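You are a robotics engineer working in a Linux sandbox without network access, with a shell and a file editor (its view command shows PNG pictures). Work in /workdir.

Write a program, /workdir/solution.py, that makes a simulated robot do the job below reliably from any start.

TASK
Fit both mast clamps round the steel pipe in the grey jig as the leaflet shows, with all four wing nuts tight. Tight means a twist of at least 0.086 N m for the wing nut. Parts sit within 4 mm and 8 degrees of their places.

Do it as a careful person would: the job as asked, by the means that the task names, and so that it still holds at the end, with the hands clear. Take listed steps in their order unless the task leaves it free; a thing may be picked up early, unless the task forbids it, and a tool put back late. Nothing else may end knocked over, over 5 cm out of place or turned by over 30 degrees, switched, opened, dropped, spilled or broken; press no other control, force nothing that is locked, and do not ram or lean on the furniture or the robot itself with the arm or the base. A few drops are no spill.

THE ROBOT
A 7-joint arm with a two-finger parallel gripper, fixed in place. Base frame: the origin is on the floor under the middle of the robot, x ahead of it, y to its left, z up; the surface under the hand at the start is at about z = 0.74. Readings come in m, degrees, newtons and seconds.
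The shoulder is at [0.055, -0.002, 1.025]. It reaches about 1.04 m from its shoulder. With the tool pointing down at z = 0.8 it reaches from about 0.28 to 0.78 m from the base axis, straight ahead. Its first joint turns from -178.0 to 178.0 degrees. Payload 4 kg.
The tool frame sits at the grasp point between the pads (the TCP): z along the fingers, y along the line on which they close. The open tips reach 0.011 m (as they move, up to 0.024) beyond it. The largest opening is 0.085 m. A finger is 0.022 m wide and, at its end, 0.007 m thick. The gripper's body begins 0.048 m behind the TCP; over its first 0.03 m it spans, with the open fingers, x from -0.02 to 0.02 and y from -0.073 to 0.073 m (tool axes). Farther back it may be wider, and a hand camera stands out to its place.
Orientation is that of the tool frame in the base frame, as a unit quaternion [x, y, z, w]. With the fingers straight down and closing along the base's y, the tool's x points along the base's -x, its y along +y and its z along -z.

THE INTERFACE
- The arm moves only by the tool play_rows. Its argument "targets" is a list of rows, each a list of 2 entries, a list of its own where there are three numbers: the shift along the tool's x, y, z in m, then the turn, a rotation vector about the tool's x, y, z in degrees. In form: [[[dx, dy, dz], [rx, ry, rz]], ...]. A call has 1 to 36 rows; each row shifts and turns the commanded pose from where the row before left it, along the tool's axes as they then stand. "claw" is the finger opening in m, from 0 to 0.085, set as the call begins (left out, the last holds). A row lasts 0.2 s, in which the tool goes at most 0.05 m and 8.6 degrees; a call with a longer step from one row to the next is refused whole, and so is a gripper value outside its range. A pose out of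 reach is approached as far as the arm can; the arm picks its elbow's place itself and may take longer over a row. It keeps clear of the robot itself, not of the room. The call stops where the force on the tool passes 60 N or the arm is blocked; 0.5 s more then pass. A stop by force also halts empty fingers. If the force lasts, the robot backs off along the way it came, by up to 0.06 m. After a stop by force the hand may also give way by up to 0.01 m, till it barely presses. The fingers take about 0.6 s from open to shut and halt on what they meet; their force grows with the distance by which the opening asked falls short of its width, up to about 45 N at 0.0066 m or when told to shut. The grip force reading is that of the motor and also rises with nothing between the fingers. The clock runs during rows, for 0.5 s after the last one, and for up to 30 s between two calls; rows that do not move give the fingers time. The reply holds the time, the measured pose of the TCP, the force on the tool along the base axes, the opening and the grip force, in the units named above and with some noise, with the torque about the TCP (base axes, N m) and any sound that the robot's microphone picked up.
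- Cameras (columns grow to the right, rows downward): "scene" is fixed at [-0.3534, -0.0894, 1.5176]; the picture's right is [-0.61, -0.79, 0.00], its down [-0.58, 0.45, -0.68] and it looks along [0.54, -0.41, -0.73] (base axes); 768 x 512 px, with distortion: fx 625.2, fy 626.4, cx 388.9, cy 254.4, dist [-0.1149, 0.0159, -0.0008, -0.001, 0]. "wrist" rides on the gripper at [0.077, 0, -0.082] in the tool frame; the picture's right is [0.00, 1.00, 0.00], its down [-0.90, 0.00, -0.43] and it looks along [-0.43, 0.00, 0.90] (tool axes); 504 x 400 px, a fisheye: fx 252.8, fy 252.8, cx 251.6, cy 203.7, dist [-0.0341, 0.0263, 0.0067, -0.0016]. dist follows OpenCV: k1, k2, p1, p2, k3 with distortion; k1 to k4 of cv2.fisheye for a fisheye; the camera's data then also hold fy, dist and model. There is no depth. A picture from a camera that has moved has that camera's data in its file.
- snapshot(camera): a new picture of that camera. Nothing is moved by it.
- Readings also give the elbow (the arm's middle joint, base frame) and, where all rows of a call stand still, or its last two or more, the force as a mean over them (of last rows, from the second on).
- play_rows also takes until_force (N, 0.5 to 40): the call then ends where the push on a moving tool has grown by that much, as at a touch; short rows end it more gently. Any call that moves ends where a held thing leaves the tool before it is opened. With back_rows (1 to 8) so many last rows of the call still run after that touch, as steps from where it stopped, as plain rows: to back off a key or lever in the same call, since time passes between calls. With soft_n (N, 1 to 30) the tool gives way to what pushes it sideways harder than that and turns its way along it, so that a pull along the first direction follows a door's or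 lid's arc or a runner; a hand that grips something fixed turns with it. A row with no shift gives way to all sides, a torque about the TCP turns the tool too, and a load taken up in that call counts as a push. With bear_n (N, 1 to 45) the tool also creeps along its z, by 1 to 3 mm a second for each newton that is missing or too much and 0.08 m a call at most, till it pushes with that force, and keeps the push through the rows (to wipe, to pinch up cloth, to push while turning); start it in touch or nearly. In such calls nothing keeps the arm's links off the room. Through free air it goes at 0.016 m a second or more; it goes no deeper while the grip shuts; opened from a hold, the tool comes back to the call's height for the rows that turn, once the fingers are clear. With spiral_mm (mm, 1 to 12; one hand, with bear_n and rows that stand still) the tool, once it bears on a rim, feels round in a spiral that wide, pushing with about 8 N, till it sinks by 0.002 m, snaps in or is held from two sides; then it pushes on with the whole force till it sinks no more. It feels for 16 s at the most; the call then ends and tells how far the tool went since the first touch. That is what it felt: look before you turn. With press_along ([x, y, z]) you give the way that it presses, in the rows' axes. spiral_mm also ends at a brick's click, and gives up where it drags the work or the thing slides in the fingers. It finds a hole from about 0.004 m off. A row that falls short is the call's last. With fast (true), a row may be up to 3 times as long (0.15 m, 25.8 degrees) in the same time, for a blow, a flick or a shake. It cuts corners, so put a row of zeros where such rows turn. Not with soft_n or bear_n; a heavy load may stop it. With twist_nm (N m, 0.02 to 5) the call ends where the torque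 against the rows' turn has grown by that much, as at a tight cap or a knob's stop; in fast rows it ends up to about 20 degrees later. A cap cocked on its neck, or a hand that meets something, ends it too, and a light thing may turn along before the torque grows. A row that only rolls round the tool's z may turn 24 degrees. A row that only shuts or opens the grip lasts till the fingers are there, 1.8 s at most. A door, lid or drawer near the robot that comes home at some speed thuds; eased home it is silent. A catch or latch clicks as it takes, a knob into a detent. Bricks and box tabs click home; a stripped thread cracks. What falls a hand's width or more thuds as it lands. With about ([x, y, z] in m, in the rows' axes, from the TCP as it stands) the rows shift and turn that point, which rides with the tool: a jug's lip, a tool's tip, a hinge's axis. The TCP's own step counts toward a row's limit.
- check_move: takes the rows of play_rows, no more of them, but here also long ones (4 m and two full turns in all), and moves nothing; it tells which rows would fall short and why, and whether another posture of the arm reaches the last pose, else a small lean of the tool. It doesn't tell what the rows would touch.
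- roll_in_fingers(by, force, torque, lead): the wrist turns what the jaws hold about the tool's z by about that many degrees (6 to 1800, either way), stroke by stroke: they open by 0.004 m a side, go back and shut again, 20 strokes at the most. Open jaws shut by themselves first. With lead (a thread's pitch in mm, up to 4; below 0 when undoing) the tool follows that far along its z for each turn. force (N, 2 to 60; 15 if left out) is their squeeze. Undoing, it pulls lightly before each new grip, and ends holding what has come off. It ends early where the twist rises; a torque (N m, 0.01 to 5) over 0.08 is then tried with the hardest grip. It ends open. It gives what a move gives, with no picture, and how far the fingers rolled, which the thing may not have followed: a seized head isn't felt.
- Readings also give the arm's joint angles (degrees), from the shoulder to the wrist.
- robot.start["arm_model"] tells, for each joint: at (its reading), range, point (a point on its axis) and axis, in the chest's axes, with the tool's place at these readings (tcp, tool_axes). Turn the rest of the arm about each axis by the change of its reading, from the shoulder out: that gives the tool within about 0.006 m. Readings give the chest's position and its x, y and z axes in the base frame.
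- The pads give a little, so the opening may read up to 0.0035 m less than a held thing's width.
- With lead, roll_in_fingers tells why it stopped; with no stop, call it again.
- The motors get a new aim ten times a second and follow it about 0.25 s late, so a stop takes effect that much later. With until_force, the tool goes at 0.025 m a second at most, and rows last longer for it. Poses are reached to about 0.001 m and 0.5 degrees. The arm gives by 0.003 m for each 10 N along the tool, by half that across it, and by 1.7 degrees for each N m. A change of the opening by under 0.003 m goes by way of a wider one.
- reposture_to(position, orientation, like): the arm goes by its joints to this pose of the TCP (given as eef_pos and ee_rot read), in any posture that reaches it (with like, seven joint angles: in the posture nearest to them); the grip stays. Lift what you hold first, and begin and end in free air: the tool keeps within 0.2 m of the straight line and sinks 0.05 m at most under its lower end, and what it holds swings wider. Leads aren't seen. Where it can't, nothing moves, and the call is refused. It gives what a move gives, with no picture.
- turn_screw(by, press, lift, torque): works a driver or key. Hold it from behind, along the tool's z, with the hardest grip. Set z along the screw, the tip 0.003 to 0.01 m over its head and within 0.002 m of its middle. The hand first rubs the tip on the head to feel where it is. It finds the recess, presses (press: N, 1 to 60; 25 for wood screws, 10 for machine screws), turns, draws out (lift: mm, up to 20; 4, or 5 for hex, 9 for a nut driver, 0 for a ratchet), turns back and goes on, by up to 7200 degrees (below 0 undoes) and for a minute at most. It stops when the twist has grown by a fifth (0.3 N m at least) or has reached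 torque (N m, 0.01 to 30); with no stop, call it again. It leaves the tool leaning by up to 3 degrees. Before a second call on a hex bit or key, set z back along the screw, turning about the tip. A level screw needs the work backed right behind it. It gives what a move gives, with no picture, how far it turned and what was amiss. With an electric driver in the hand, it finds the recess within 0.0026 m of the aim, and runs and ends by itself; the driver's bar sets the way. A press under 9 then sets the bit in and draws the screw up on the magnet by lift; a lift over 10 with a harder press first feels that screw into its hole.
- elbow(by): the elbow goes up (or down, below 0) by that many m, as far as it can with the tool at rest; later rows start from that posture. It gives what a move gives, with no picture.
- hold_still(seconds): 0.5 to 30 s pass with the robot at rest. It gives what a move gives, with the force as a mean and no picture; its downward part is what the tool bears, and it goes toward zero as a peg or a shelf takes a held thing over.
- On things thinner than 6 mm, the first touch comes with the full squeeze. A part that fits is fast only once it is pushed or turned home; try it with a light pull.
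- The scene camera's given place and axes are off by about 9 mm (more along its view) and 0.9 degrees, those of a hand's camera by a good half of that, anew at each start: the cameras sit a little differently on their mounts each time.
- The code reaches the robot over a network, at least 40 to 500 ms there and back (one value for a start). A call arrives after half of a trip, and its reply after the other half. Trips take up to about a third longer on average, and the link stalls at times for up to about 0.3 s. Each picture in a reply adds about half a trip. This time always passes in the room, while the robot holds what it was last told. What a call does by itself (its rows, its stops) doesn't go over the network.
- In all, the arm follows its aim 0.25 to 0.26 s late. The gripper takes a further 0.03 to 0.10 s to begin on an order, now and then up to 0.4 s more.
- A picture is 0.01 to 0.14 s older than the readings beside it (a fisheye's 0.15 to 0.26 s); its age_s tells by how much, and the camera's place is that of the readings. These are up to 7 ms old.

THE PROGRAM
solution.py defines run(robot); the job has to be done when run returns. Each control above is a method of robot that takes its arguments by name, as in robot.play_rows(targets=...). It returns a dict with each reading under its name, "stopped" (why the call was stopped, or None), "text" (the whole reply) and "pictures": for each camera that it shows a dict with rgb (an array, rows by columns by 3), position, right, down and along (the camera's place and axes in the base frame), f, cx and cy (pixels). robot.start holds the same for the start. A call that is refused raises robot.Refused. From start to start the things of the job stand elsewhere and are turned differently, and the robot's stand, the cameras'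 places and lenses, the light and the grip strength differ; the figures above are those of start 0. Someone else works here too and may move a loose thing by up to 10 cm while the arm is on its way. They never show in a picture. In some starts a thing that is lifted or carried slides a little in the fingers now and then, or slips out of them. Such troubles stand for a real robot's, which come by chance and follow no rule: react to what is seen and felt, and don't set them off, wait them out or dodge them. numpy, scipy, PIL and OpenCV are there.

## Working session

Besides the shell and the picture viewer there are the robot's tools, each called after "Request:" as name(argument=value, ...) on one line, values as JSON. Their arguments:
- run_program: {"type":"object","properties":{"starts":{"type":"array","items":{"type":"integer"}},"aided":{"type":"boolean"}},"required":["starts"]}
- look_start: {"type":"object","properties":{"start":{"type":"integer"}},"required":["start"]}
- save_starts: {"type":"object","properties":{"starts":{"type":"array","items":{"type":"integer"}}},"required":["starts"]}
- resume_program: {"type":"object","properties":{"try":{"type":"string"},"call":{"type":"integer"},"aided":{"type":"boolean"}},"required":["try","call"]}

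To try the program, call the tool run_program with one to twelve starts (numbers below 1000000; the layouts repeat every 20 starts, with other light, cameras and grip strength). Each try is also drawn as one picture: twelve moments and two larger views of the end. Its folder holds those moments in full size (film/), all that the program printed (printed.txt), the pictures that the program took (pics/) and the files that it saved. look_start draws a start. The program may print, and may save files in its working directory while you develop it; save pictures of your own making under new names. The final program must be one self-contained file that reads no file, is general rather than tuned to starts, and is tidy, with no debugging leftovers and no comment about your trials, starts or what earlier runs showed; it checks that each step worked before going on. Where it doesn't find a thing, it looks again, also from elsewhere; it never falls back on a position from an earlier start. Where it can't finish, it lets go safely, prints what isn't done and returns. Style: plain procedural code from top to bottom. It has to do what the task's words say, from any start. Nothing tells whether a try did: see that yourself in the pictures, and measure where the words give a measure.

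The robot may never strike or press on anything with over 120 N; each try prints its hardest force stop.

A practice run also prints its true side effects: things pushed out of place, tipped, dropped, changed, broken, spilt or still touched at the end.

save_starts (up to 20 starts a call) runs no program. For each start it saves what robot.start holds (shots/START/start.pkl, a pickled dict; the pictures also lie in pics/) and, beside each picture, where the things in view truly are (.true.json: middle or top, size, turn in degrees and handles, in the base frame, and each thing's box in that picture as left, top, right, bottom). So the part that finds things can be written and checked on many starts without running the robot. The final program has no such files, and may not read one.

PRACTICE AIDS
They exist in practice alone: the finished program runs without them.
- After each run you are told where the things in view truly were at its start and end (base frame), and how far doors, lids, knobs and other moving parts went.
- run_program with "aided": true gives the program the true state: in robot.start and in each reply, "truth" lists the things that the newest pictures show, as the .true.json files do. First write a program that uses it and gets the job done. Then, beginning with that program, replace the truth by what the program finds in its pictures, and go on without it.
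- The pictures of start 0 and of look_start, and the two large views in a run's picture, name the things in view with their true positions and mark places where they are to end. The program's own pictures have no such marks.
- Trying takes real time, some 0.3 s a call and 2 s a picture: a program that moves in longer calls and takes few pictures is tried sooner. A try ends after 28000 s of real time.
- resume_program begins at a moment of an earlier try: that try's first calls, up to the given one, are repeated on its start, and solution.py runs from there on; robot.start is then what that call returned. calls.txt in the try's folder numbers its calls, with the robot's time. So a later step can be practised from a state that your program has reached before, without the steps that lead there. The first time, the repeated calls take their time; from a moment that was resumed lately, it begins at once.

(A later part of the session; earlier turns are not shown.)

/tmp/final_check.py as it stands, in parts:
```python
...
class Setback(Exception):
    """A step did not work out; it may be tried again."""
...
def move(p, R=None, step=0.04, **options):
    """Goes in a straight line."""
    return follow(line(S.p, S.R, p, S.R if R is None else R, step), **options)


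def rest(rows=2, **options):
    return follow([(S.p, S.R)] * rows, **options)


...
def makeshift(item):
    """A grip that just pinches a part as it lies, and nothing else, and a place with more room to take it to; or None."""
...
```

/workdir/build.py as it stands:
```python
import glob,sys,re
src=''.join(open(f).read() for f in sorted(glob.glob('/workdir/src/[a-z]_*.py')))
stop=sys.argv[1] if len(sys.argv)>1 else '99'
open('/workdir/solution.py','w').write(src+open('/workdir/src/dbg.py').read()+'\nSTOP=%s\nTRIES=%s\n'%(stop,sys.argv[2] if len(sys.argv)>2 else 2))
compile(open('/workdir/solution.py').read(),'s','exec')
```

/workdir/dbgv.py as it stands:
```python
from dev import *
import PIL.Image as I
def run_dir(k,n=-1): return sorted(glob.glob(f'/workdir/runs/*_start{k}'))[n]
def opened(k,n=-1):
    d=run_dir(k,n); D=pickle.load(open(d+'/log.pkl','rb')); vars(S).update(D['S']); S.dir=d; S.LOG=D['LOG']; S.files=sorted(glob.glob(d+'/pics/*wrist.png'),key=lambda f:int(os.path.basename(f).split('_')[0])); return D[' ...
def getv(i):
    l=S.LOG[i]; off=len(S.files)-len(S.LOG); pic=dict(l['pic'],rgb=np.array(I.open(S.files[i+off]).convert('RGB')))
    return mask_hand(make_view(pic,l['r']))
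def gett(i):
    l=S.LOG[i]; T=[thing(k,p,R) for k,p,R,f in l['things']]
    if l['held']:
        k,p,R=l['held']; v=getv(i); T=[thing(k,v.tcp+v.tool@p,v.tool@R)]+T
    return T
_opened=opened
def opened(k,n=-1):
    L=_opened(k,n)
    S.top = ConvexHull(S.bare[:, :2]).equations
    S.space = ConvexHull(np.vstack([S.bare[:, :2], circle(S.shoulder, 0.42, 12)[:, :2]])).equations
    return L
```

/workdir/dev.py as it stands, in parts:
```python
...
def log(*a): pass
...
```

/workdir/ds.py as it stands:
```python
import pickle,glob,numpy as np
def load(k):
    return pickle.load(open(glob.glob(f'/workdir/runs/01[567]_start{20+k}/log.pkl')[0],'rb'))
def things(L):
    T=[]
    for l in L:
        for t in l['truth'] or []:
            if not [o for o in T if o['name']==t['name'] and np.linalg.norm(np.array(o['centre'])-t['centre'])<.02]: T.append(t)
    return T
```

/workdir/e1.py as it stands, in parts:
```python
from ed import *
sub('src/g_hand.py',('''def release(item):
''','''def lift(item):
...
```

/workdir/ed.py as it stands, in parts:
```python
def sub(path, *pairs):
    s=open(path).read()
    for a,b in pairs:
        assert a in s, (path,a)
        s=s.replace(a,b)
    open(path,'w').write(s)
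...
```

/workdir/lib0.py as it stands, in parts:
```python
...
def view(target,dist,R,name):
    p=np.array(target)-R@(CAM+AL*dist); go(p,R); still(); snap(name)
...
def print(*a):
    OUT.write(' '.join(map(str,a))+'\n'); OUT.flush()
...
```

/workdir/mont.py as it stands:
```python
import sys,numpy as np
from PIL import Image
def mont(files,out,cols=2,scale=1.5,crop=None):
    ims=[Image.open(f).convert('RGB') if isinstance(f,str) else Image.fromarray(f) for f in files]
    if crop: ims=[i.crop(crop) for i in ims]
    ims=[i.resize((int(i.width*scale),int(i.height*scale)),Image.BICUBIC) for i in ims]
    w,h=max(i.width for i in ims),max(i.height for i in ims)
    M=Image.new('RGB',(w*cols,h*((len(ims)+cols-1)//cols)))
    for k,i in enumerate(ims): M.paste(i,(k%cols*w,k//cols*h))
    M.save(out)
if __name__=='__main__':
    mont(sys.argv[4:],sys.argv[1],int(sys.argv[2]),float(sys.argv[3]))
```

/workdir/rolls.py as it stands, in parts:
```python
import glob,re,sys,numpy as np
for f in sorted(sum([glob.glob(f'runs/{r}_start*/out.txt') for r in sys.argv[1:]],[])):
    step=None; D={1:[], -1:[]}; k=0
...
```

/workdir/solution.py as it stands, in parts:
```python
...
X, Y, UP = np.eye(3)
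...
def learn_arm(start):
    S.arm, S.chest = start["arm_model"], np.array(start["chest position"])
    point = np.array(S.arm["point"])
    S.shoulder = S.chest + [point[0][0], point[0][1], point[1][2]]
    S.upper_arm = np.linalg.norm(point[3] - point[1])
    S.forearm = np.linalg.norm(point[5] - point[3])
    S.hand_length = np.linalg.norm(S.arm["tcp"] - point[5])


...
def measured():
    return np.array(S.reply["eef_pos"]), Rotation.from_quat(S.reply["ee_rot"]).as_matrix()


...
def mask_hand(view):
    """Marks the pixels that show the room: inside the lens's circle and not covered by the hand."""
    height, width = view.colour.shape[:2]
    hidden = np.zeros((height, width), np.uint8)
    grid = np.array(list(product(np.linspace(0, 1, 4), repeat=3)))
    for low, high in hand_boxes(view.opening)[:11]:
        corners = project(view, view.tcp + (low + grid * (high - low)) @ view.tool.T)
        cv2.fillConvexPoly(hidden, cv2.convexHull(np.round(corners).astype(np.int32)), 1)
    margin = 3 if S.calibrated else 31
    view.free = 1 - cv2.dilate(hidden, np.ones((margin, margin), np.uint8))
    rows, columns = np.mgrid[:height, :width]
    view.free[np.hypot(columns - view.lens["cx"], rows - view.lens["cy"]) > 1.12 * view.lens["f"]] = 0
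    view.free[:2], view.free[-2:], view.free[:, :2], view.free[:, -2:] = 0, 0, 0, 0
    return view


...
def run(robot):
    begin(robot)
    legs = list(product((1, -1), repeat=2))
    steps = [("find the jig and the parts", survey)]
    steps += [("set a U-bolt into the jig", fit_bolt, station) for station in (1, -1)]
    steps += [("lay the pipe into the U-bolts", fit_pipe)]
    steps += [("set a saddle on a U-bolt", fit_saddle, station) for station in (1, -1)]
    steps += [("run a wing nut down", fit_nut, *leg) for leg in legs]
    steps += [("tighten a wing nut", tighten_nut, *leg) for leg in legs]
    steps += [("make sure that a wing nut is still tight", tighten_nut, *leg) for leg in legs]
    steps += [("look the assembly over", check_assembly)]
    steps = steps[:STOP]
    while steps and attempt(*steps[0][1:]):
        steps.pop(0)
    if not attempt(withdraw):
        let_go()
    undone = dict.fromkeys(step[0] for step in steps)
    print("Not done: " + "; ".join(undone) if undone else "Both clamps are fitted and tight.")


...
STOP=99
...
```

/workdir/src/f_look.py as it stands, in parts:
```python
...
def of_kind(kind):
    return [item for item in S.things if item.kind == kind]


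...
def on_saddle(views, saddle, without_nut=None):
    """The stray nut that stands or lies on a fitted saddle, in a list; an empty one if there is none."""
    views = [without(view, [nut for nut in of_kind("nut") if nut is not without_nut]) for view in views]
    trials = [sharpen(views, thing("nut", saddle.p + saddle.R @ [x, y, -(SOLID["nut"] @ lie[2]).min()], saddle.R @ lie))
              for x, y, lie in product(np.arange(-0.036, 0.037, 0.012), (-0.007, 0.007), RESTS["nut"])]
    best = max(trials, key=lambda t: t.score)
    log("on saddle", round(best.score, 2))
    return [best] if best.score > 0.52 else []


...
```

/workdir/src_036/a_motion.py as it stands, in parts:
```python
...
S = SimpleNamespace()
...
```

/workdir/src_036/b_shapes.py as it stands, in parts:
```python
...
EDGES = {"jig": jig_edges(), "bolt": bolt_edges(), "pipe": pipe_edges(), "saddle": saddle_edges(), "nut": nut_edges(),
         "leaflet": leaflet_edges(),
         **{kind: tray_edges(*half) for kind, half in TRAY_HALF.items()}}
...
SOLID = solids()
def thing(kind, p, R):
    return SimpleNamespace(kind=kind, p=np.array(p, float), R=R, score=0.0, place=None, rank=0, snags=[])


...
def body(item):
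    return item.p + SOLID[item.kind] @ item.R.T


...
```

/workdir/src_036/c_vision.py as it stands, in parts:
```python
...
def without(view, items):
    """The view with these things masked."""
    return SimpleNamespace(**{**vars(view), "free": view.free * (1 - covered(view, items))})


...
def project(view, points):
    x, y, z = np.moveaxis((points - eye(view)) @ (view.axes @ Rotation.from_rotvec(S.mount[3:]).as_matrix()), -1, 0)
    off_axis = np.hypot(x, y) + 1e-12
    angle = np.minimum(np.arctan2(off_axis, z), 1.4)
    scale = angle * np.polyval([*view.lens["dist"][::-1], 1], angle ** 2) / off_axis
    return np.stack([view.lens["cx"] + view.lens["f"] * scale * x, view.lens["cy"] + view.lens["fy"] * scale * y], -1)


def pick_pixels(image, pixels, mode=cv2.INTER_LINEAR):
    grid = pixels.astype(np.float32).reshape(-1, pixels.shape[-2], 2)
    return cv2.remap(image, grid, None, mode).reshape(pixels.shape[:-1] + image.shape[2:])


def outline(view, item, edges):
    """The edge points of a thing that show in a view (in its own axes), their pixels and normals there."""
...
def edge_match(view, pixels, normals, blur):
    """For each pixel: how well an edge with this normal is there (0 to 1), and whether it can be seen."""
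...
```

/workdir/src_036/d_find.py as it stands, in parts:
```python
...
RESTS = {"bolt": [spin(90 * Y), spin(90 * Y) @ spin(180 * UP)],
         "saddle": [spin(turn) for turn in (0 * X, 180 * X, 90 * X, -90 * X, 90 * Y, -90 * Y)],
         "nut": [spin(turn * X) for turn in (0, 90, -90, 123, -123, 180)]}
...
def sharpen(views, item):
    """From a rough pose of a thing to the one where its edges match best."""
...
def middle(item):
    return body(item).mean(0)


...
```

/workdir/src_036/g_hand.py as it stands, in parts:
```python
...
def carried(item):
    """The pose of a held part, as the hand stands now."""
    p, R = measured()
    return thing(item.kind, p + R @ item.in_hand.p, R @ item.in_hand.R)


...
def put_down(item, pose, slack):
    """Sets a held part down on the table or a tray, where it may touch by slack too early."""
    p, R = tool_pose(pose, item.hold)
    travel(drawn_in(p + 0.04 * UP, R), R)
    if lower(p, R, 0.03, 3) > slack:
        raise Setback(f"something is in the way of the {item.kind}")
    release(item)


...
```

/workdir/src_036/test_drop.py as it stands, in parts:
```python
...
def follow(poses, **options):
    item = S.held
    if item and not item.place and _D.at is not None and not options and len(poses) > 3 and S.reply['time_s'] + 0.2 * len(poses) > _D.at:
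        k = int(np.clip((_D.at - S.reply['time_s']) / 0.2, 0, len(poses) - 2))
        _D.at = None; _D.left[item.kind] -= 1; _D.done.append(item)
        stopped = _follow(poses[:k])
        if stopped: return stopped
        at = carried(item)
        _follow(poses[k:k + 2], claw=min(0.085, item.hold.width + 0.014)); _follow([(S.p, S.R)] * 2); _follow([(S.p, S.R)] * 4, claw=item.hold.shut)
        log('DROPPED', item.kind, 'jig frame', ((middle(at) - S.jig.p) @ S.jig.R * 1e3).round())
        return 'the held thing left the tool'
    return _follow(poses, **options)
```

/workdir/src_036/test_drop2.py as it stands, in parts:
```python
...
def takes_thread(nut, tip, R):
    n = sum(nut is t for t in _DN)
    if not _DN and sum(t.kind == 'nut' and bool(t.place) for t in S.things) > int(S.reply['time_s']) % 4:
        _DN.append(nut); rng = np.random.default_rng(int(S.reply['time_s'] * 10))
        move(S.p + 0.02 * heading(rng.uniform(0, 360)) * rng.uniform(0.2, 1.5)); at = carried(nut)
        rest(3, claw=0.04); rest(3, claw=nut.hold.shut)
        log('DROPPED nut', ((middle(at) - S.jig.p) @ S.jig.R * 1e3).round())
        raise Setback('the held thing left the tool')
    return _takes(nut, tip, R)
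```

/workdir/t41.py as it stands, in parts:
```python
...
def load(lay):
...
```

```bash
cd /workdir && grep -h "on saddle" runs/03[0-4]*/out.txt | awk '{print $NF}' | sort -n | uniq -c | tr '\n' ';'; echo; grep -H "on saddle 0.[5-9]" runs/0[23]*/out.txt | cut -c1-80 | head -20; cat > t44.py <<'EOF'
import dev,sys,re
from dbgv import *
def trials(views, saddle):
    nuts=[n for n in of_kind('nut') if n.place]
    views = [without(view, nuts) for view in views]
    T= [sharpen(views, thing("nut", saddle.p + saddle.R @ [x, y, -(SOLID["nut"] @ lie[2]).min()], saddle.R @ lie))
              for x, y, lie in product(np.arange(-0.036, 0.037, 0.012), (-0.007, 0.007), RESTS["nut"])]
    out=[]
    for t in sorted(T,key=lambda t:-t.score)[:2]:
        m,s=np.hstack([edge_match(v,*outline(v,t,EDGES['nut'])[1:],1.0) for v in views])
        out.append('%.2f seen %.2f at %s up %.2f'%(t.score,s.mean(),((middle(t)-saddle.p)@saddle.R*1e3).round(),t.R[2,2]))
    return ' | '.join(out)
for a in sys.argv[1:]:
    k,*ids=map(int,a.split(','))
    L=opened(k)
    ids=ids or [int(m) for m in re.findall(r' p(\d+) saddle \[',open(S.dir+'/out.txt').read())][-4:]
    for i in ids:
        S.things=[thing(*x[:3]) for x in L[i]['things']]
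        for t,x in zip(S.things,L[i]['things']): t.place=x[3]
        S.mount=L[i]['mount']; V=[getv(i-1),getv(i)]
        sad=min(of_kind('saddle'),key=lambda s:np.linalg.norm(project(V[0],s.p)-[252,150]))
        print(k,i,trials(V,sad),flush=True)
EOF
for k in 47,105,109,111 116 118 114; do echo $k; done | OMP_NUM_THREADS=1 xargs -P 2 -n 1 python t44.py
```

```text
      1 0.26;      1 0.27;      3 0.28;      2 0.29;      8 0.3;      2 0.31;      4 0.32;      2 0.33;      1 0.34;      3 0.35;      5 0.36;      4 0.37;      5 0.38;      5 0.39;      6 0.4;      9 0.41;      7 0.42;      3 0.43;      1 0.44;      2 0.45;      1 0.46;      1 0.47;      3 0.48;      1 0.5;      3 0.51;      1 0.52;      2 0.65;      1 0.67;      2 0.69;      1 0.71;      1 0.72;      1 0.75;
runs/032_start66/out.txt:1160 p119 on saddle 0.69
runs/032_start67/out.txt:754 p85 on saddle 0.72
runs/032_start67/out.txt:762 p87 on saddle 0.65
runs/032_start67/out.txt:815 p93 on saddle 0.65
runs/034_start45/out.txt:1378 p130 on saddle 0.71
runs/034_start46/out.txt:575 p77 on saddle 0.75
runs/034_start46/out.txt:582 p79 on saddle 0.69
runs/034_start46/out.txt:626 p85 on saddle 0.67
runs/034_start47/out.txt:1875 p165 on saddle 0.51
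runs/034_start47/out.txt:2746 p275 on saddle 0.5
runs/034_start47/out.txt:2915 p297 on saddle 0.51
runs/034_start47/out.txt:3099 p319 on saddle 0.52
runs/034_start78/out.txt:1556 p151 on saddle 0.51
116 84 0.44 seen 1.00 at [ 19. -12.  10.] up 0.00 | 0.43 seen 1.00 at [ 11. -12.  11.] up 0.02
47 105 0.57 seen 0.97 at [5. 2. 7.] up -0.63 | 0.56 seen 0.97 at [5. 2. 7.] up -0.55
116 91 0.52 seen 0.76 at [-7. 10. 13.] up 0.21 | 0.52 seen 0.71 at [-22. -14.  11.] up 0.00
47 109 0.58 seen 0.89 at [5. 2. 6.] up -0.57 | 0.58 seen 0.90 at [5. 2. 7.] up -0.56
116 106 0.59 seen 0.25 at [27. -4.  5.] up -0.63 | 0.55 seen 0.28 at [29. -4.  7.] up -0.06
47 111 0.41 seen 1.00 at [-27.   2.   4.] up -0.64 | 0.41 seen 1.00 at [-27.  -2.   4.] up -0.61
116 108 0.63 seen 0.28 at [-26.   4.   7.] up -0.54 | 0.63 seen 0.30 at [-29.   4.   5.] up -0.56
118 88 0.43 seen 1.00 at [-16. -14.   7.] up 0.12 | 0.42 seen 1.00 at [21. 12.  8.] up 0.12
114 112 0.42 seen 1.00 at [-11. -13.   6.] up -0.05 | 0.41 seen 1.00 at [ 26. -13.   6.] up -0.00
118 95 0.49 seen 0.77 at [ 10. -12.   7.] up 0.04 | 0.49 seen 0.66 at [22. 12. 13.] up 0.23
114 119 0.50 seen 0.78 at [-11. -16.   5.] up -0.03 | 0.48 seen 0.68 at [-18. -16.   5.] up -0.05
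118 114 0.62 seen 0.31 at [-29.   2.   5.] up -0.56 | 0.53 seen 0.41 at [28.  2.  6.] up -0.57
114 138 0.57 seen 0.37 at [-28.   3.   6.] up -0.57 | 0.56 seen 0.36 at [-28.   3.   6.] up -0.51
118 116 0.53 seen 0.38 at [29.  3.  5.] up -0.68 | 0.52 seen 0.46 at [-28.  -3.   6.] up -0.53
114 140 0.56 seen 0.36 at [-30.   3.   6.] up -0.57 | 0.53 seen 0.74 at [ 10. -12.   9.] up 0.15
```

```bash
cd /workdir && cat > /tmp/e.py <<'EOF'
from ed import *
sub('src/f_look.py',
 ('''    best = max(trials, key=lambda t: t.score)
    log("on saddle", round(best.score, 2))
    return [best] if best.score > 0.52 else []
''','''    for trial in trials:
        shown = [pick_pixels(view.free, project(view, body(trial)), cv2.INTER_NEAREST) for view in views]
        trial.merit = trial.score * np.sqrt(np.mean(shown))
    best = max(trials, key=lambda t: t.merit)
    log("on saddle", round(best.merit, 2))
    return [best] if best.merit > 0.5 else []
'''))
EOF
PYTHONPATH=. python /tmp/e.py; cat > t44.py <<'EOF'
import dev,sys,re
from dbgv import *
res=[]
dev.log=lambda *a: res.append(float(a[1])) if a[0]=='on saddle' else None
for a in sys.argv[1:]:
    k,*ids=map(int,a.split(','))
    L=opened(k); res.clear()
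    ids=ids or [int(m) for m in re.findall(r' p(\d+) saddle \[',open(S.dir+'/out.txt').read())][-5:]
    for i in ids:
        S.things=[thing(*x[:3]) for x in L[i]['things'] if x[3] or x[0]!='nut']
        S.mount=L[i]['mount']; V=[getv(i-1),getv(i)]
        sad=min(of_kind('saddle'),key=lambda s:np.linalg.norm(project(V[0],s.p)-[252,150]))
        on_saddle(V,sad)
    print(k,res,flush=True)
EOF
for k in 47,105,109,111 45,130 46,77,79,85 110 111 112 113 114 115 116 117 118 119; do echo $k; done | OMP_NUM_THREADS=1 xargs -P 2 -n 1 python t44.py
```

```text
45 [0.71]
47 [0.56, 0.56, 0.41]
46 [0.75, 0.69, 0.67]
110 [0.35, 0.35, 0.39, 0.37, 0.35]
111 [0.39, 0.42, 0.44, 0.39, 0.35]
112 [0.33, 0.37, 0.34, 0.44, 0.45]
113 [0.36, 0.41, 0.42, 0.37, 0.37]
114 [0.41, 0.42, 0.46, 0.41, 0.47]
115 [0.41, 0.37, 0.36, 0.36, 0.38]
116 [0.45, 0.44, 0.46, 0.45, 0.43]
117 [0.45, 0.38, 0.43, 0.34, 0.38]
118 [0.39, 0.43, 0.43, 0.41, 0.43]
119 [0.37, 0.42, 0.33, 0.34, 0.34]
```

Request:
save_starts(starts=[47,52,78,114])

```text
shots/47: start.pkl, pics/000_scene.true.json, pics/000_wrist.true.json
shots/52: start.pkl, pics/000_scene.true.json, pics/000_wrist.true.json
shots/78: start.pkl, pics/000_scene.true.json, pics/000_wrist.true.json
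shots/114: start.pkl, pics/000_scene.true.json, pics/000_wrist.true.json
```

```bash
cd /workdir && cat > mkresume.py <<'EOF'
# usage: mkresume.py run_start:time:skip:stop ...   appends a resume harness to a debug build
import sys,pickle,base64,zlib,os,re,numpy as np
os.system('python build.py 99 12')
cases={}
for a in sys.argv[1:]:
    d,t,skip,stop=a.split(':'); t=float(t)
    calls=[(int(l.split()[0]),float(l.split()[1])) for l in open(f'runs/{d}/calls.txt') if l[0].isdigit()]
    n,tt=[c for c in calls if c[1]<=t+0.5][-1]
    D=pickle.load(open(f'runs/{d}/log.pkl','rb')); L=[l for l in D['LOG'] if l['r']['time_s']<=t][-1]
    St={k:D['S'][k] for k in ('arm','chest','shoulder','upper_arm','forearm','hand_length','middle')}
    if int(skip):
        St.update({k:D['S'][k] for k in ('bare','top','space','cloth','wood','table','calibrated')}); St['mount']=L['mount']
        T=L['things']
        later=[l for l in D['LOG'] if l['r']['time_s']>t][0]; T=later['things']
    else:
        St['mount']=D['LOG'][0]['mount']; T=[]
    cases[tt]=(St,T,int(skip),int(stop)); print(d,'call',n,tt)
blob=base64.b64encode(zlib.compress(pickle.dumps(cases))).decode()
s=open('solution.py').read().replace('steps = steps[:STOP]','steps = steps[SKIP[0]:SKIP[1]]')
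s+=f'''
import base64, zlib
_CASES = _pickle.loads(zlib.decompress(base64.b64decode("{blob}")))
SKIP = [0, 99]
def begin(robot):
    St, T, SKIP[0], SKIP[1] = _CASES[min(_CASES, key=lambda t: abs(t - robot.start['time_s']))]
    S.robot, S.reply, S.held, S.calibrated, S.table = robot, robot.start, None, False, 0.74
    S.things, S.doubted, S.sought, S.cloth = [], [], set(), np.zeros((0, 4))
    S.top = S.space = -UP[None]
    vars(S).update(St); S.p, S.R = measured()
    for k, p, R, place in T:
        S.things.append(thing(k, p, R)); S.things[-1].place = place
        if k == 'jig': S.jig = S.things[-1]
'''
open('solution.py','w').write(s)
EOF
python mkresume.py 034_start52:67:0:2 036_start114:190:1:2 034_start47:1125:7:8 034_start78:1494:9:10 && cat >> solution.py <<'EOF'
_best_chain = best_chain
def best_chain(item, goals):
    if item.kind == 'bolt' and abs(item.R[2, 0]) < 0.992 and S.reply['time_s'] < 260 and SKIP[0] == 1: return None
    return _best_chain(item, goals)
EOF
wc -c solution.py
```

```text
034_start52 call 42 67.4
036_start114 call 100 189.8
034_start47 call 574 1125.0
034_start78 call 843 1494.4
277365 solution.py
```

Request:
resume_program(try="034_start52", call=42)

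```text
start 52: the program ran to its end; ended at 249 s after 106 calls; force stops 0; side effects: none; picture: runs/038_start52/film.png
truly, at the start (base frame, m): grey clamp jig middle [0.437, 0.195, 0.773], turned -55.0 degrees; short steel pipe middle [0.593, 0.471, 0.77], turned -95.0 degrees; u-bolt middle [0.498, 0.532, 0.758], turned 175.0 degrees; pipe saddle middle [0.625, 0.095, 0.752], turned 22.0 degrees; u-bolt middle [0.488, 0.428, 0.758], turned 175.0 degrees; pipe saddle middle [0.592, -0.14, 0.756], turned -123.0 degrees; wing nut middle [0.64, 0.248, 0.75], turned 27.0 degrees; wing nut middle [0.619, 0.196, 0.75], turned 129.0 degrees; wing nut middle [0.676, -0.063, 0.75], turned -73.0 degrees; wing nut middle [0.572, 0.051, 0.75], turned 85.0 degrees; red saddle tray middle [0.558, -0.08, 0.746], turned -90.0 degrees; blue shorts middle [0.682, -0.309, 0.772]
truly, at the end (base frame, m): grey clamp jig middle [0.381, 0.213, 0.773], turned -55.0 degrees; short steel pipe middle [0.593, 0.471, 0.77], turned -95.0 degrees; u-bolt middle [0.498, 0.532, 0.758], turned 175.0 degrees; pipe saddle middle [0.625, 0.095, 0.752], turned 22.0 degrees; u-bolt middle [0.41, 0.17, 0.79], turned -56.0 degrees; pipe saddle middle [0.592, -0.14, 0.756], turned -123.0 degrees; wing nut middle [0.64, 0.248, 0.75], turned 27.0 degrees; wing nut middle [0.619, 0.196, 0.75], turned 129.0 degrees; wing nut middle [0.676, -0.063, 0.75], turned -73.0 degrees; wing nut middle [0.572, 0.051, 0.75], turned 85.0 degrees; red saddle tray middle [0.558, -0.08, 0.746], turned -90.0 degrees; mast clamps leaflet middle [0.796, 0.297, 0.873], turned -96.0 degrees; red pipe tray middle [0.539, 0.476, 0.749], turned -95.0 degrees
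Both clamps are fitted and tight.
```

Request:
resume_program(try="036_start114", call=100)

```text
start 114: the program ran to its end; ended at 298 s after 71 calls; force stops 0; side effects: none; picture: runs/039_start114/film.png
truly, at the start (base frame, m): grey clamp jig middle [0.318, 0.356, 0.773], turned 131.0 degrees; short steel pipe middle [0.092, 0.527, 0.764], turned 151.0 degrees; u-bolt middle [0.126, 0.684, 0.758], turned -135.0 degrees; pipe saddle middle [0.423, 0.236, 0.754], turned 143.0 degrees; u-bolt middle [0.2, 0.61, 0.758], turned -135.0 degrees; pipe saddle middle [0.678, 0.309, 0.755], turned 131.0 degrees; wing nut middle [0.66, 0.211, 0.754], turned -115.0 degrees; wing nut middle [0.641, 0.098, 0.75], turned -141.0 degrees; wing nut middle [0.51, 0.369, 0.75], turned 82.0 degrees; wing nut middle [0.488, 0.206, 0.75], turned -14.0 degrees; red saddle tray middle [0.593, 0.267, 0.746], turned -45.0 degrees; mast clamps leaflet middle [0.58, 0.614, 0.873], turned -47.0 degrees; blue shorts middle [0.842, 0.193, 0.772]
truly, at the end (base frame, m): grey clamp jig middle [0.366, 0.417, 0.773], turned 128.0 degrees; short steel pipe middle [0.092, 0.527, 0.764], turned 151.0 degrees; u-bolt middle [0.126, 0.684, 0.758], turned -135.0 degrees; pipe saddle middle [0.423, 0.236, 0.754], turned 143.0 degrees; u-bolt middle [0.334, 0.458, 0.79], turned 128.0 degrees; pipe saddle middle [0.678, 0.309, 0.755], turned 131.0 degrees; wing nut middle [0.66, 0.211, 0.754], turned -115.0 degrees; wing nut middle [0.641, 0.098, 0.75], turned -141.0 degrees; wing nut middle [0.51, 0.369, 0.75], turned 82.0 degrees; wing nut middle [0.488, 0.206, 0.75], turned -14.0 degrees; red pipe tray middle [0.195, 0.679, 0.749], turned -45.0 degrees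; mast clamps leaflet middle [0.58, 0.614, 0.873], turned -47.0 degrees
Setback: the bolt is not where it was
Both clamps are fitted and tight.
```

Request:
resume_program(try="034_start47", call=574)

```text
start 47: the program ran to its end; ended at 1325 s after 91 calls; force stops 0; side effects: none; picture: runs/040_start47/film.png
truly, at the start (base frame, m): grey clamp jig middle [0.558, -0.081, 0.773], turned -173.0 degrees; short steel pipe middle [0.708, 0.222, 0.77], turned -91.0 degrees; u-bolt middle [0.608, 0.275, 0.758], turned 179.0 degrees; pipe saddle middle [0.756, -0.335, 0.756], turned 154.0 degrees; u-bolt middle [0.607, 0.171, 0.758], turned 179.0 degrees; pipe saddle middle [0.49, -0.323, 0.752], turned -142.0 degrees; wing nut middle [0.499, 0.047, 0.75], turned -27.0 degrees; wing nut middle [0.491, -0.217, 0.75], turned 14.0 degrees; wing nut middle [0.737, -0.141, 0.75], turned -121.0 degrees; wing nut middle [0.655, -0.367, 0.754], turned 11.0 degrees; red saddle tray middle [0.671, -0.327, 0.746], turned -92.0 degrees
truly, at the end (base frame, m): grey clamp jig middle [0.558, -0.081, 0.773], turned -173.0 degrees; short steel pipe middle [0.558, -0.081, 0.784], turned -173.0 degrees; u-bolt middle [0.507, -0.088, 0.79], turned -172.0 degrees; pipe saddle middle [0.507, -0.089, 0.807], turned 7.0 degrees; u-bolt middle [0.61, -0.074, 0.79], turned 7.0 degrees; pipe saddle middle [0.611, -0.074, 0.807], turned -173.0 degrees; wing nut middle [0.687, 0.0, 0.747], turned -155.0 degrees; wing nut middle [0.613, -0.1, 0.83], turned -39.0 degrees; wing nut middle [0.737, -0.141, 0.75], turned -121.0 degrees; wing nut middle [0.655, -0.367, 0.754], turned 11.0 degrees; red saddle tray middle [0.671, -0.327, 0.746], turned -92.0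 degrees; mast clamps leaflet middle [0.892, -0.055, 0.873], turned -91.0 degrees; red pipe tray middle [0.653, 0.222, 0.749], turned -91.0 degrees
Both clamps are fitted and tight.
```

Request:
resume_program(try="034_start78", call=843)

```text
start 78: the program ran to its end; ended at 2205 s after 361 calls; force stops 0; side effects: none; picture: runs/041_start78/film.png
truly, at the start (base frame, m): grey clamp jig middle [0.593, -0.128, 0.773], turned -90.0 degrees; short steel pipe middle [0.642, 0.185, 0.77], turned -79.0 degrees; u-bolt middle [0.533, 0.217, 0.758], turned -169.0 degrees; pipe saddle middle [0.403, -0.372, 0.752], turned 31.0 degrees; u-bolt middle [0.553, 0.115, 0.758], turned -169.0 degrees; pipe saddle middle [0.623, -0.456, 0.756], turned 88.0 degrees; wing nut middle [0.522, 0.013, 0.75], turned 30.0 degrees; wing nut middle [0.76, -0.327, 0.75], turned 4.0 degrees; wing nut middle [0.47, -0.266, 0.75], turned 45.0 degrees; wing nut middle [0.482, -0.382, 0.75], turned 16.0 degrees; red saddle tray middle [0.608, -0.38, 0.746], turned -90.0 degrees; mast clamps leaflet middle [0.825, -0.06, 0.873], turned -89.0 degrees
truly, at the end (base frame, m): grey clamp jig middle [0.623, -0.116, 0.773], turned -105.0 degrees; short steel pipe middle [0.623, -0.117, 0.784], turned -104.0 degrees; u-bolt middle [0.611, -0.166, 0.79], turned 75.0 degrees; pipe saddle middle [0.398, -0.369, 0.752], turned 32.0 degrees; u-bolt middle [0.636, -0.065, 0.79], turned 75.0 degrees; pipe saddle middle [0.611, -0.166, 0.807], turned 76.0 degrees; wing nut middle [0.611, -0.005, 0.762], turned 83.0 degrees; wing nut middle [0.422, -0.419, 0.752], turned -46.0 degrees; wing nut middle [0.666, -0.072, 0.827], turned 118.0 degrees; wing nut middle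 [0.636, -0.173, 0.829], turned -84.0 degrees; red saddle tray middle [0.608, -0.38, 0.746], turned -90.0 degrees; mast clamps leaflet middle [0.84, -0.054, 0.873], turned -90.0 degrees; red pipe tray middle [0.588, 0.175, 0.749], turned -79.0 degrees
Setback: something is in the way of the nut
Setback: something is in the way of the nut
Setback: something is in the way of the nut
Setback: something is in the way of the nut
Setback: something is in the way of the nut
Setback: something is in the way of the nut
Both clamps are fitted and tight.
```

```bash
cd /workdir; for d in 040_start47 041_start78; do grep -v travel runs/$d/out.txt | grep -v perch | head -${N:-32} | cut -c1-140; echo; done; grep -v travel runs/039_start114/out.txt | grep -v perch | head -16 | cut -c1-140
python - <<'EOF'
import glob,os
from mont import mont
f=lambda d: sorted(glob.glob(f'runs/{d}/pics/*wrist.png'),key=lambda f:int(os.path.basename(f).split('_')[0]))
a,b=f('040_start47'),f('041_start78'); print(len(a),len(b),a[:2],b[:2])
mont(a[:3]+b[:3],'m.png',3,1.0)
EOF
```

```text
1108 p-1 ## fit_nut (1, -1)
1118 p1 jig [ 0.  -0.3  0. ] 0.01 0.9 0.9
1118 p1 saddle [-1.2 -0.5 -0.7] [0.001 0.068 0.998] 0.81 
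1118 p1 legs [52.9  2.5 88.2] [-0.     0.021  1.   ] 0.47 
1126 p3 on saddle 0.41
1126 p3 odd nut 0.59 []
1126 p3 located nut [ 0.4893 -0.2142  0.7428] [-0.01 -0.03  1.  ] 0.52 [0.54 0.63] 
1147 p5 located nut [ 0.4888 -0.2157  0.7396] [-0.   -0.01  1.  ] 0.59 [0.74 0.77] 
1147 p5 cost -0.0
1147 p5 chosen nut 0.0155 True True [-26.  44.   0. 100.   1.  36.  54.]
1156 p6 before grip nut 0.74 0.69 
1169 p7 hold nut 0.0158 0.62 0.62 [ 0.8 -0.2 -0.7] [ 0.  6. -0.] 
1176 p8 hold nut 0.0158 0.64 0.69 [-0.4 -0.2 -1. ] [ 0.  -3.1  0. ] 
1176 p8 jig [-0. -0.  0.] 0.01 0.82 0.82
1185 p8 touch [-0.5 -0.6 -1.8] [-1.2, -0.4, 0.0]
1191 p8 turned None [ 0.5 -0.2 -2.9] [0.2, -2.3, 1.9] [-0.17, -0.05, -0.02]
1194 p8 pull 4.5 [ 0.4  0.2 -1.5]
1206 p8 stroke 155 False [0.01, 0.0, 0.01] [-0.4, 0.9, -0.1] 0.019 84.9
1215 p8 stroke 180 False [-0.02, 0.0, 0.03] [-0.1, -0.1, 0.2] 0.0186 84.2
1224 p8 stroke 180 False [-0.03, -0.01, -0.03] [0.2, 1.2, 0.0] 0.0191 83.6
1233 p8 stroke 180 False [0.04, -0.03, -0.01] [-0.1, -0.7, 0.6] 0.0187 83.0
1242 p8 stroke 180 False [0.01, 0.01, 0.02] [1.1, -0.9, 0.2] 0.0191 82.4
1252 p8 stroke 180 False [0.05, 0.03, 0.0] [0.2, 0.1, -0.5] 0.0196 81.7
1262 p8 stroke 180 False [0.03, -0.01, 0.0] [-0.5, -0.4, 0.0] 0.0193 81.1
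1273 p8 stroke 180 False [0.0, 0.02, -0.02] [0.1, 0.1, -0.4] 0.0192 80.5
1282 p8 stroke 180 False [0.0, 0.0, 0.01] [1.3, 0.0, 0.2] 0.0193 79.9
1293 p8 stroke 180 False [0.03, 0.0, 0.02] [-0.6, 1.0, 0.7] 0.0194 79.2
1304 p8 stroke 180 False [0.01, 0.0, 0.0] [0.2, 0.5, 0.1] 0.0196 78.6
1315 p8 stroke 89 True [0.03, 0.01, 0.0] [-0.3, 0.0, -0.2] 0.0195 78.3
1320 p8 ## withdraw ()

1503 p-1 ## fit_nut (-1, -1)
1510 p1 jig lost
1517 p3 jig [30.9 12.2  0. ] -15.15 0.62 0.14
1523 p5 jig [-0.5  0.   0. ] 0.03 0.93 0.92
1523 p5 saddle [ 2.1  2.9 -0.7] [0.005 0.074 0.997] 0.84 
1523 p5 legs [-52.1   1.7  88.5] [0.    0.045 0.999] 0.54 
1530 p7 on saddle 0.44
1530 p7 located nut [ 0.7588 -0.3256  0.742 ] [-0.02 -0.    1.  ] 0.61 [0.68 0.65] 
1546 p9 located nut [ 0.7594 -0.3268  0.7409] [-0.02 -0.01  1.  ] 0.65 [0.77 0.79] 
1546 p9 cost 5.0
1546 p9 chosen nut 0.003 False False [-28.  71.   0.  34.  -6.  66.  34.]
1564 p10 before grip nut 0.77 0.76 
1586 p11 lowered 22.8 [0.2, 0.1, 1.6]
1586 p11 SETBACK something is in the way of the nut
1588 p11 ## fit_nut (-1, -1)
1598 p11 lowered -1.5 [0.9, 0.1, 1.1]
1609 p13 jig [ 0.2 -0.   0. ] 0.05 0.92 0.92
1609 p13 saddle [ 0.9  0.7 -0.8] [0.013 0.083 0.996] 0.85 
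1609 p13 legs [-51.5   1.4  88.3] [0.    0.048 0.999] 0.58 
1618 p15 located nut [ 0.7597 -0.3272  0.7405] [-0.02 -0.01  1.  ] 0.65 [0.76 0.79] 
1618 p15 cost 5.0
1618 p15 chosen nut 0.003 False False [-28.  71.   0.  34.  -6.  66.  34.]
1641 p16 before grip nut 0.76 0.76 
1658 p17 lowered 23.7 [-0.2, 0.5, 1.3]
1658 p17 SETBACK something is in the way of the nut
1660 p17 ## fit_nut (-1, -1)
1670 p17 lowered -0.7 [0.0, -0.1, 0.2]
1681 p19 jig [-0.   0.1  0. ] 0.01 0.92 0.92
1681 p19 saddle [ 0.3  1.  -1. ] [0.019 0.082 0.996] 0.85 
1681 p19 legs [-51.3   1.5  88.2] [0.    0.043 0.999] 0.6 
1692 p21 located nut [ 0.7598 -0.3274  0.7406] [-0.02 -0.01  1.  ] 0.65 [0.77 0.78] 
1692 p21 cost 5.0

191 p-1 ## fit_bolt (1,)
199 p1 odd bolt 0 []
199 p1 SETBACK the bolt is not where it was
205 p1 ## fit_bolt (1,)
211 p3 odd bolt 0 []
227 p7 search bolt [(array([0.605, 0.035, 0.746]), (0.6))]
240 p9 located bolt [0.6059 0.0362 0.7433] [-1.   -0.   -0.01] 0.81 [0.9  0.91] 
240 p9 cost 7.3
240 p9 chosen bolt 0.065 True True [  27.   69.    0.   66.   44.   79. -140.]
250 p10 before grip bolt 0.87 0.79 
262 p11 hold bolt 0.0649 0.77 0.79 [-0.2 -0.1 -0.1] [ 0.  -0.3 -0. ] 
269 p12 hold bolt 0.0649 0.68 0.87 [ 0.1  0.1 -0.7] [-0.  -3.5 -0. ] 
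269 p12 jig [0.1 0.3 0. ] -0.14 0.68 0.67
274 p13 hold bolt 0.0649 0.87 0.87 [-0.   0.  -0.1] [ 0. -0.  0.] 
283 p13 lowered 0.9 [0.4, -0.1, 0.3]
293 p15 jig [0.  0.1 0. ] -0.06 0.86 0.86
10 56 ['runs/040_start47/pics/633_wrist.png', 'runs/040_start47/pics/636_wrist.png'] ['runs/041_start78/pics/906_wrist.png', 'runs/041_start78/pics/909_wrist.png']
```

View /workdir/m.png

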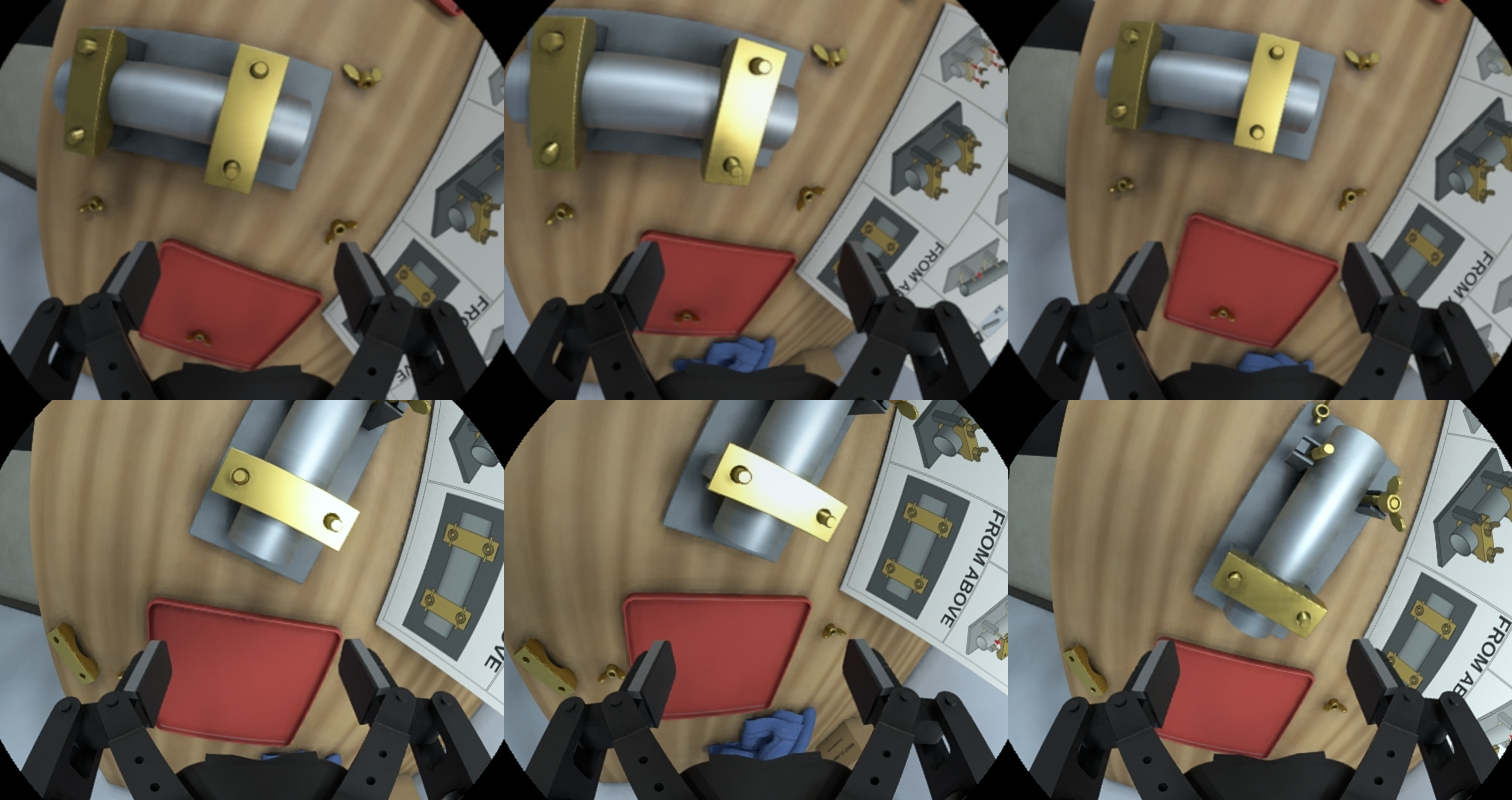

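```bash
cd /workdir && grep -n "def put_down" -A10 src/g_hand.py && cat > /tmp/e.py <<'EOF'
from ed import *
s=open('src/g_hand.py').read()
sub('src/g_hand.py',
 ('''        raise Setback(f"something is in the way of the {item.kind}")
''','''        S.bare = S.bare[np.linalg.norm((S.bare[:, :3] - middle(pose))[:, :2], axis=1) > 0.07]
        raise Setback(f"something is in the way of the {item.kind}")
'''))
EOF
PYTHONPATH=. python /tmp/e.py && python final.py /tmp/final_check.py && cat > src/test_drop3.py <<'EOF'

class Done(Exception): pass
_T = SimpleNamespace(drops=0, pinched=False)
def takes_thread(nut, tip, R):
    if _T.drops >= 4 or S.reply['time_s'] > 1500: raise Done()
    _T.drops += 1
    rng = np.random.default_rng(int(S.reply['time_s'] * 10))
    side = np.sign((tip - S.jig.p) @ S.jig.R[:, 1])
    move(S.p + S.jig.R @ [rng.uniform(-0.024, 0.024), -side * rng.uniform(-0.005, 0.03), 0]); at = carried(nut)
    rest(3, claw=0.04); rest(3, claw=nut.hold.shut)
    log('DROPPED nut', ((middle(at) - S.jig.p) @ S.jig.R * 1e3).round())
    tr = S.robot.snapshot(camera='scene').get('truth') or []
    log('TRUTH', [(((np.array(t['centre']) - S.jig.p) @ S.jig.R * 1e3).round().tolist(), t['tilt']) for t in tr if t['name'] == 'wing nut'])
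    raise Setback('the held thing left the tool')
_choose, _pinches = choose, pinches
def choose(item, goals):
    if item.kind == 'bolt' and not _T.pinched:
        _T.pinched = True
        globals()['pinches'] = lambda it: (h for h in _pinches(it) if h.width < 0.02)
        c = makeshift(item); globals()['pinches'] = _pinches
        log('ROD PINCH', c and c[0].width)
        if c: return c
    return _choose(item, goals)
_attempt = attempt
def attempt(step, *a):
    try: return _attempt(step, *a)
    except Done:
        log('DONE'); put_down(S.held, S.held, np.inf) if False else None; raise
_search = search
def search(kind):
    if S.reply['time_s'] > 1600: raise Done()
    return _search(kind)
EOF
python build.py 7 25 && cat src/test_drop3.py >> solution.py
```

```text
134:def put_down(item, pose, slack):
135-    """Sets a held part down on the table or a tray, where it may touch by slack too early."""
136-    p, R = tool_pose(pose, item.hold)
137-    travel(drawn_in(p + 0.04 * UP, R), R)
138-    if lower(p, R, 0.03, 3) > slack:
139-        raise Setback(f"something is in the way of the {item.kind}")
140-    release(item)
141-
142-
143-def draw_over(nut, start, way, length, yaws, leans):
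144-    """Presses the shut finger tips on the top of a nut and draws them along. Tells whether there was room for that."""
undefined set()
unused globals set()
long lines [(1297, 125)]
2030 lines
```

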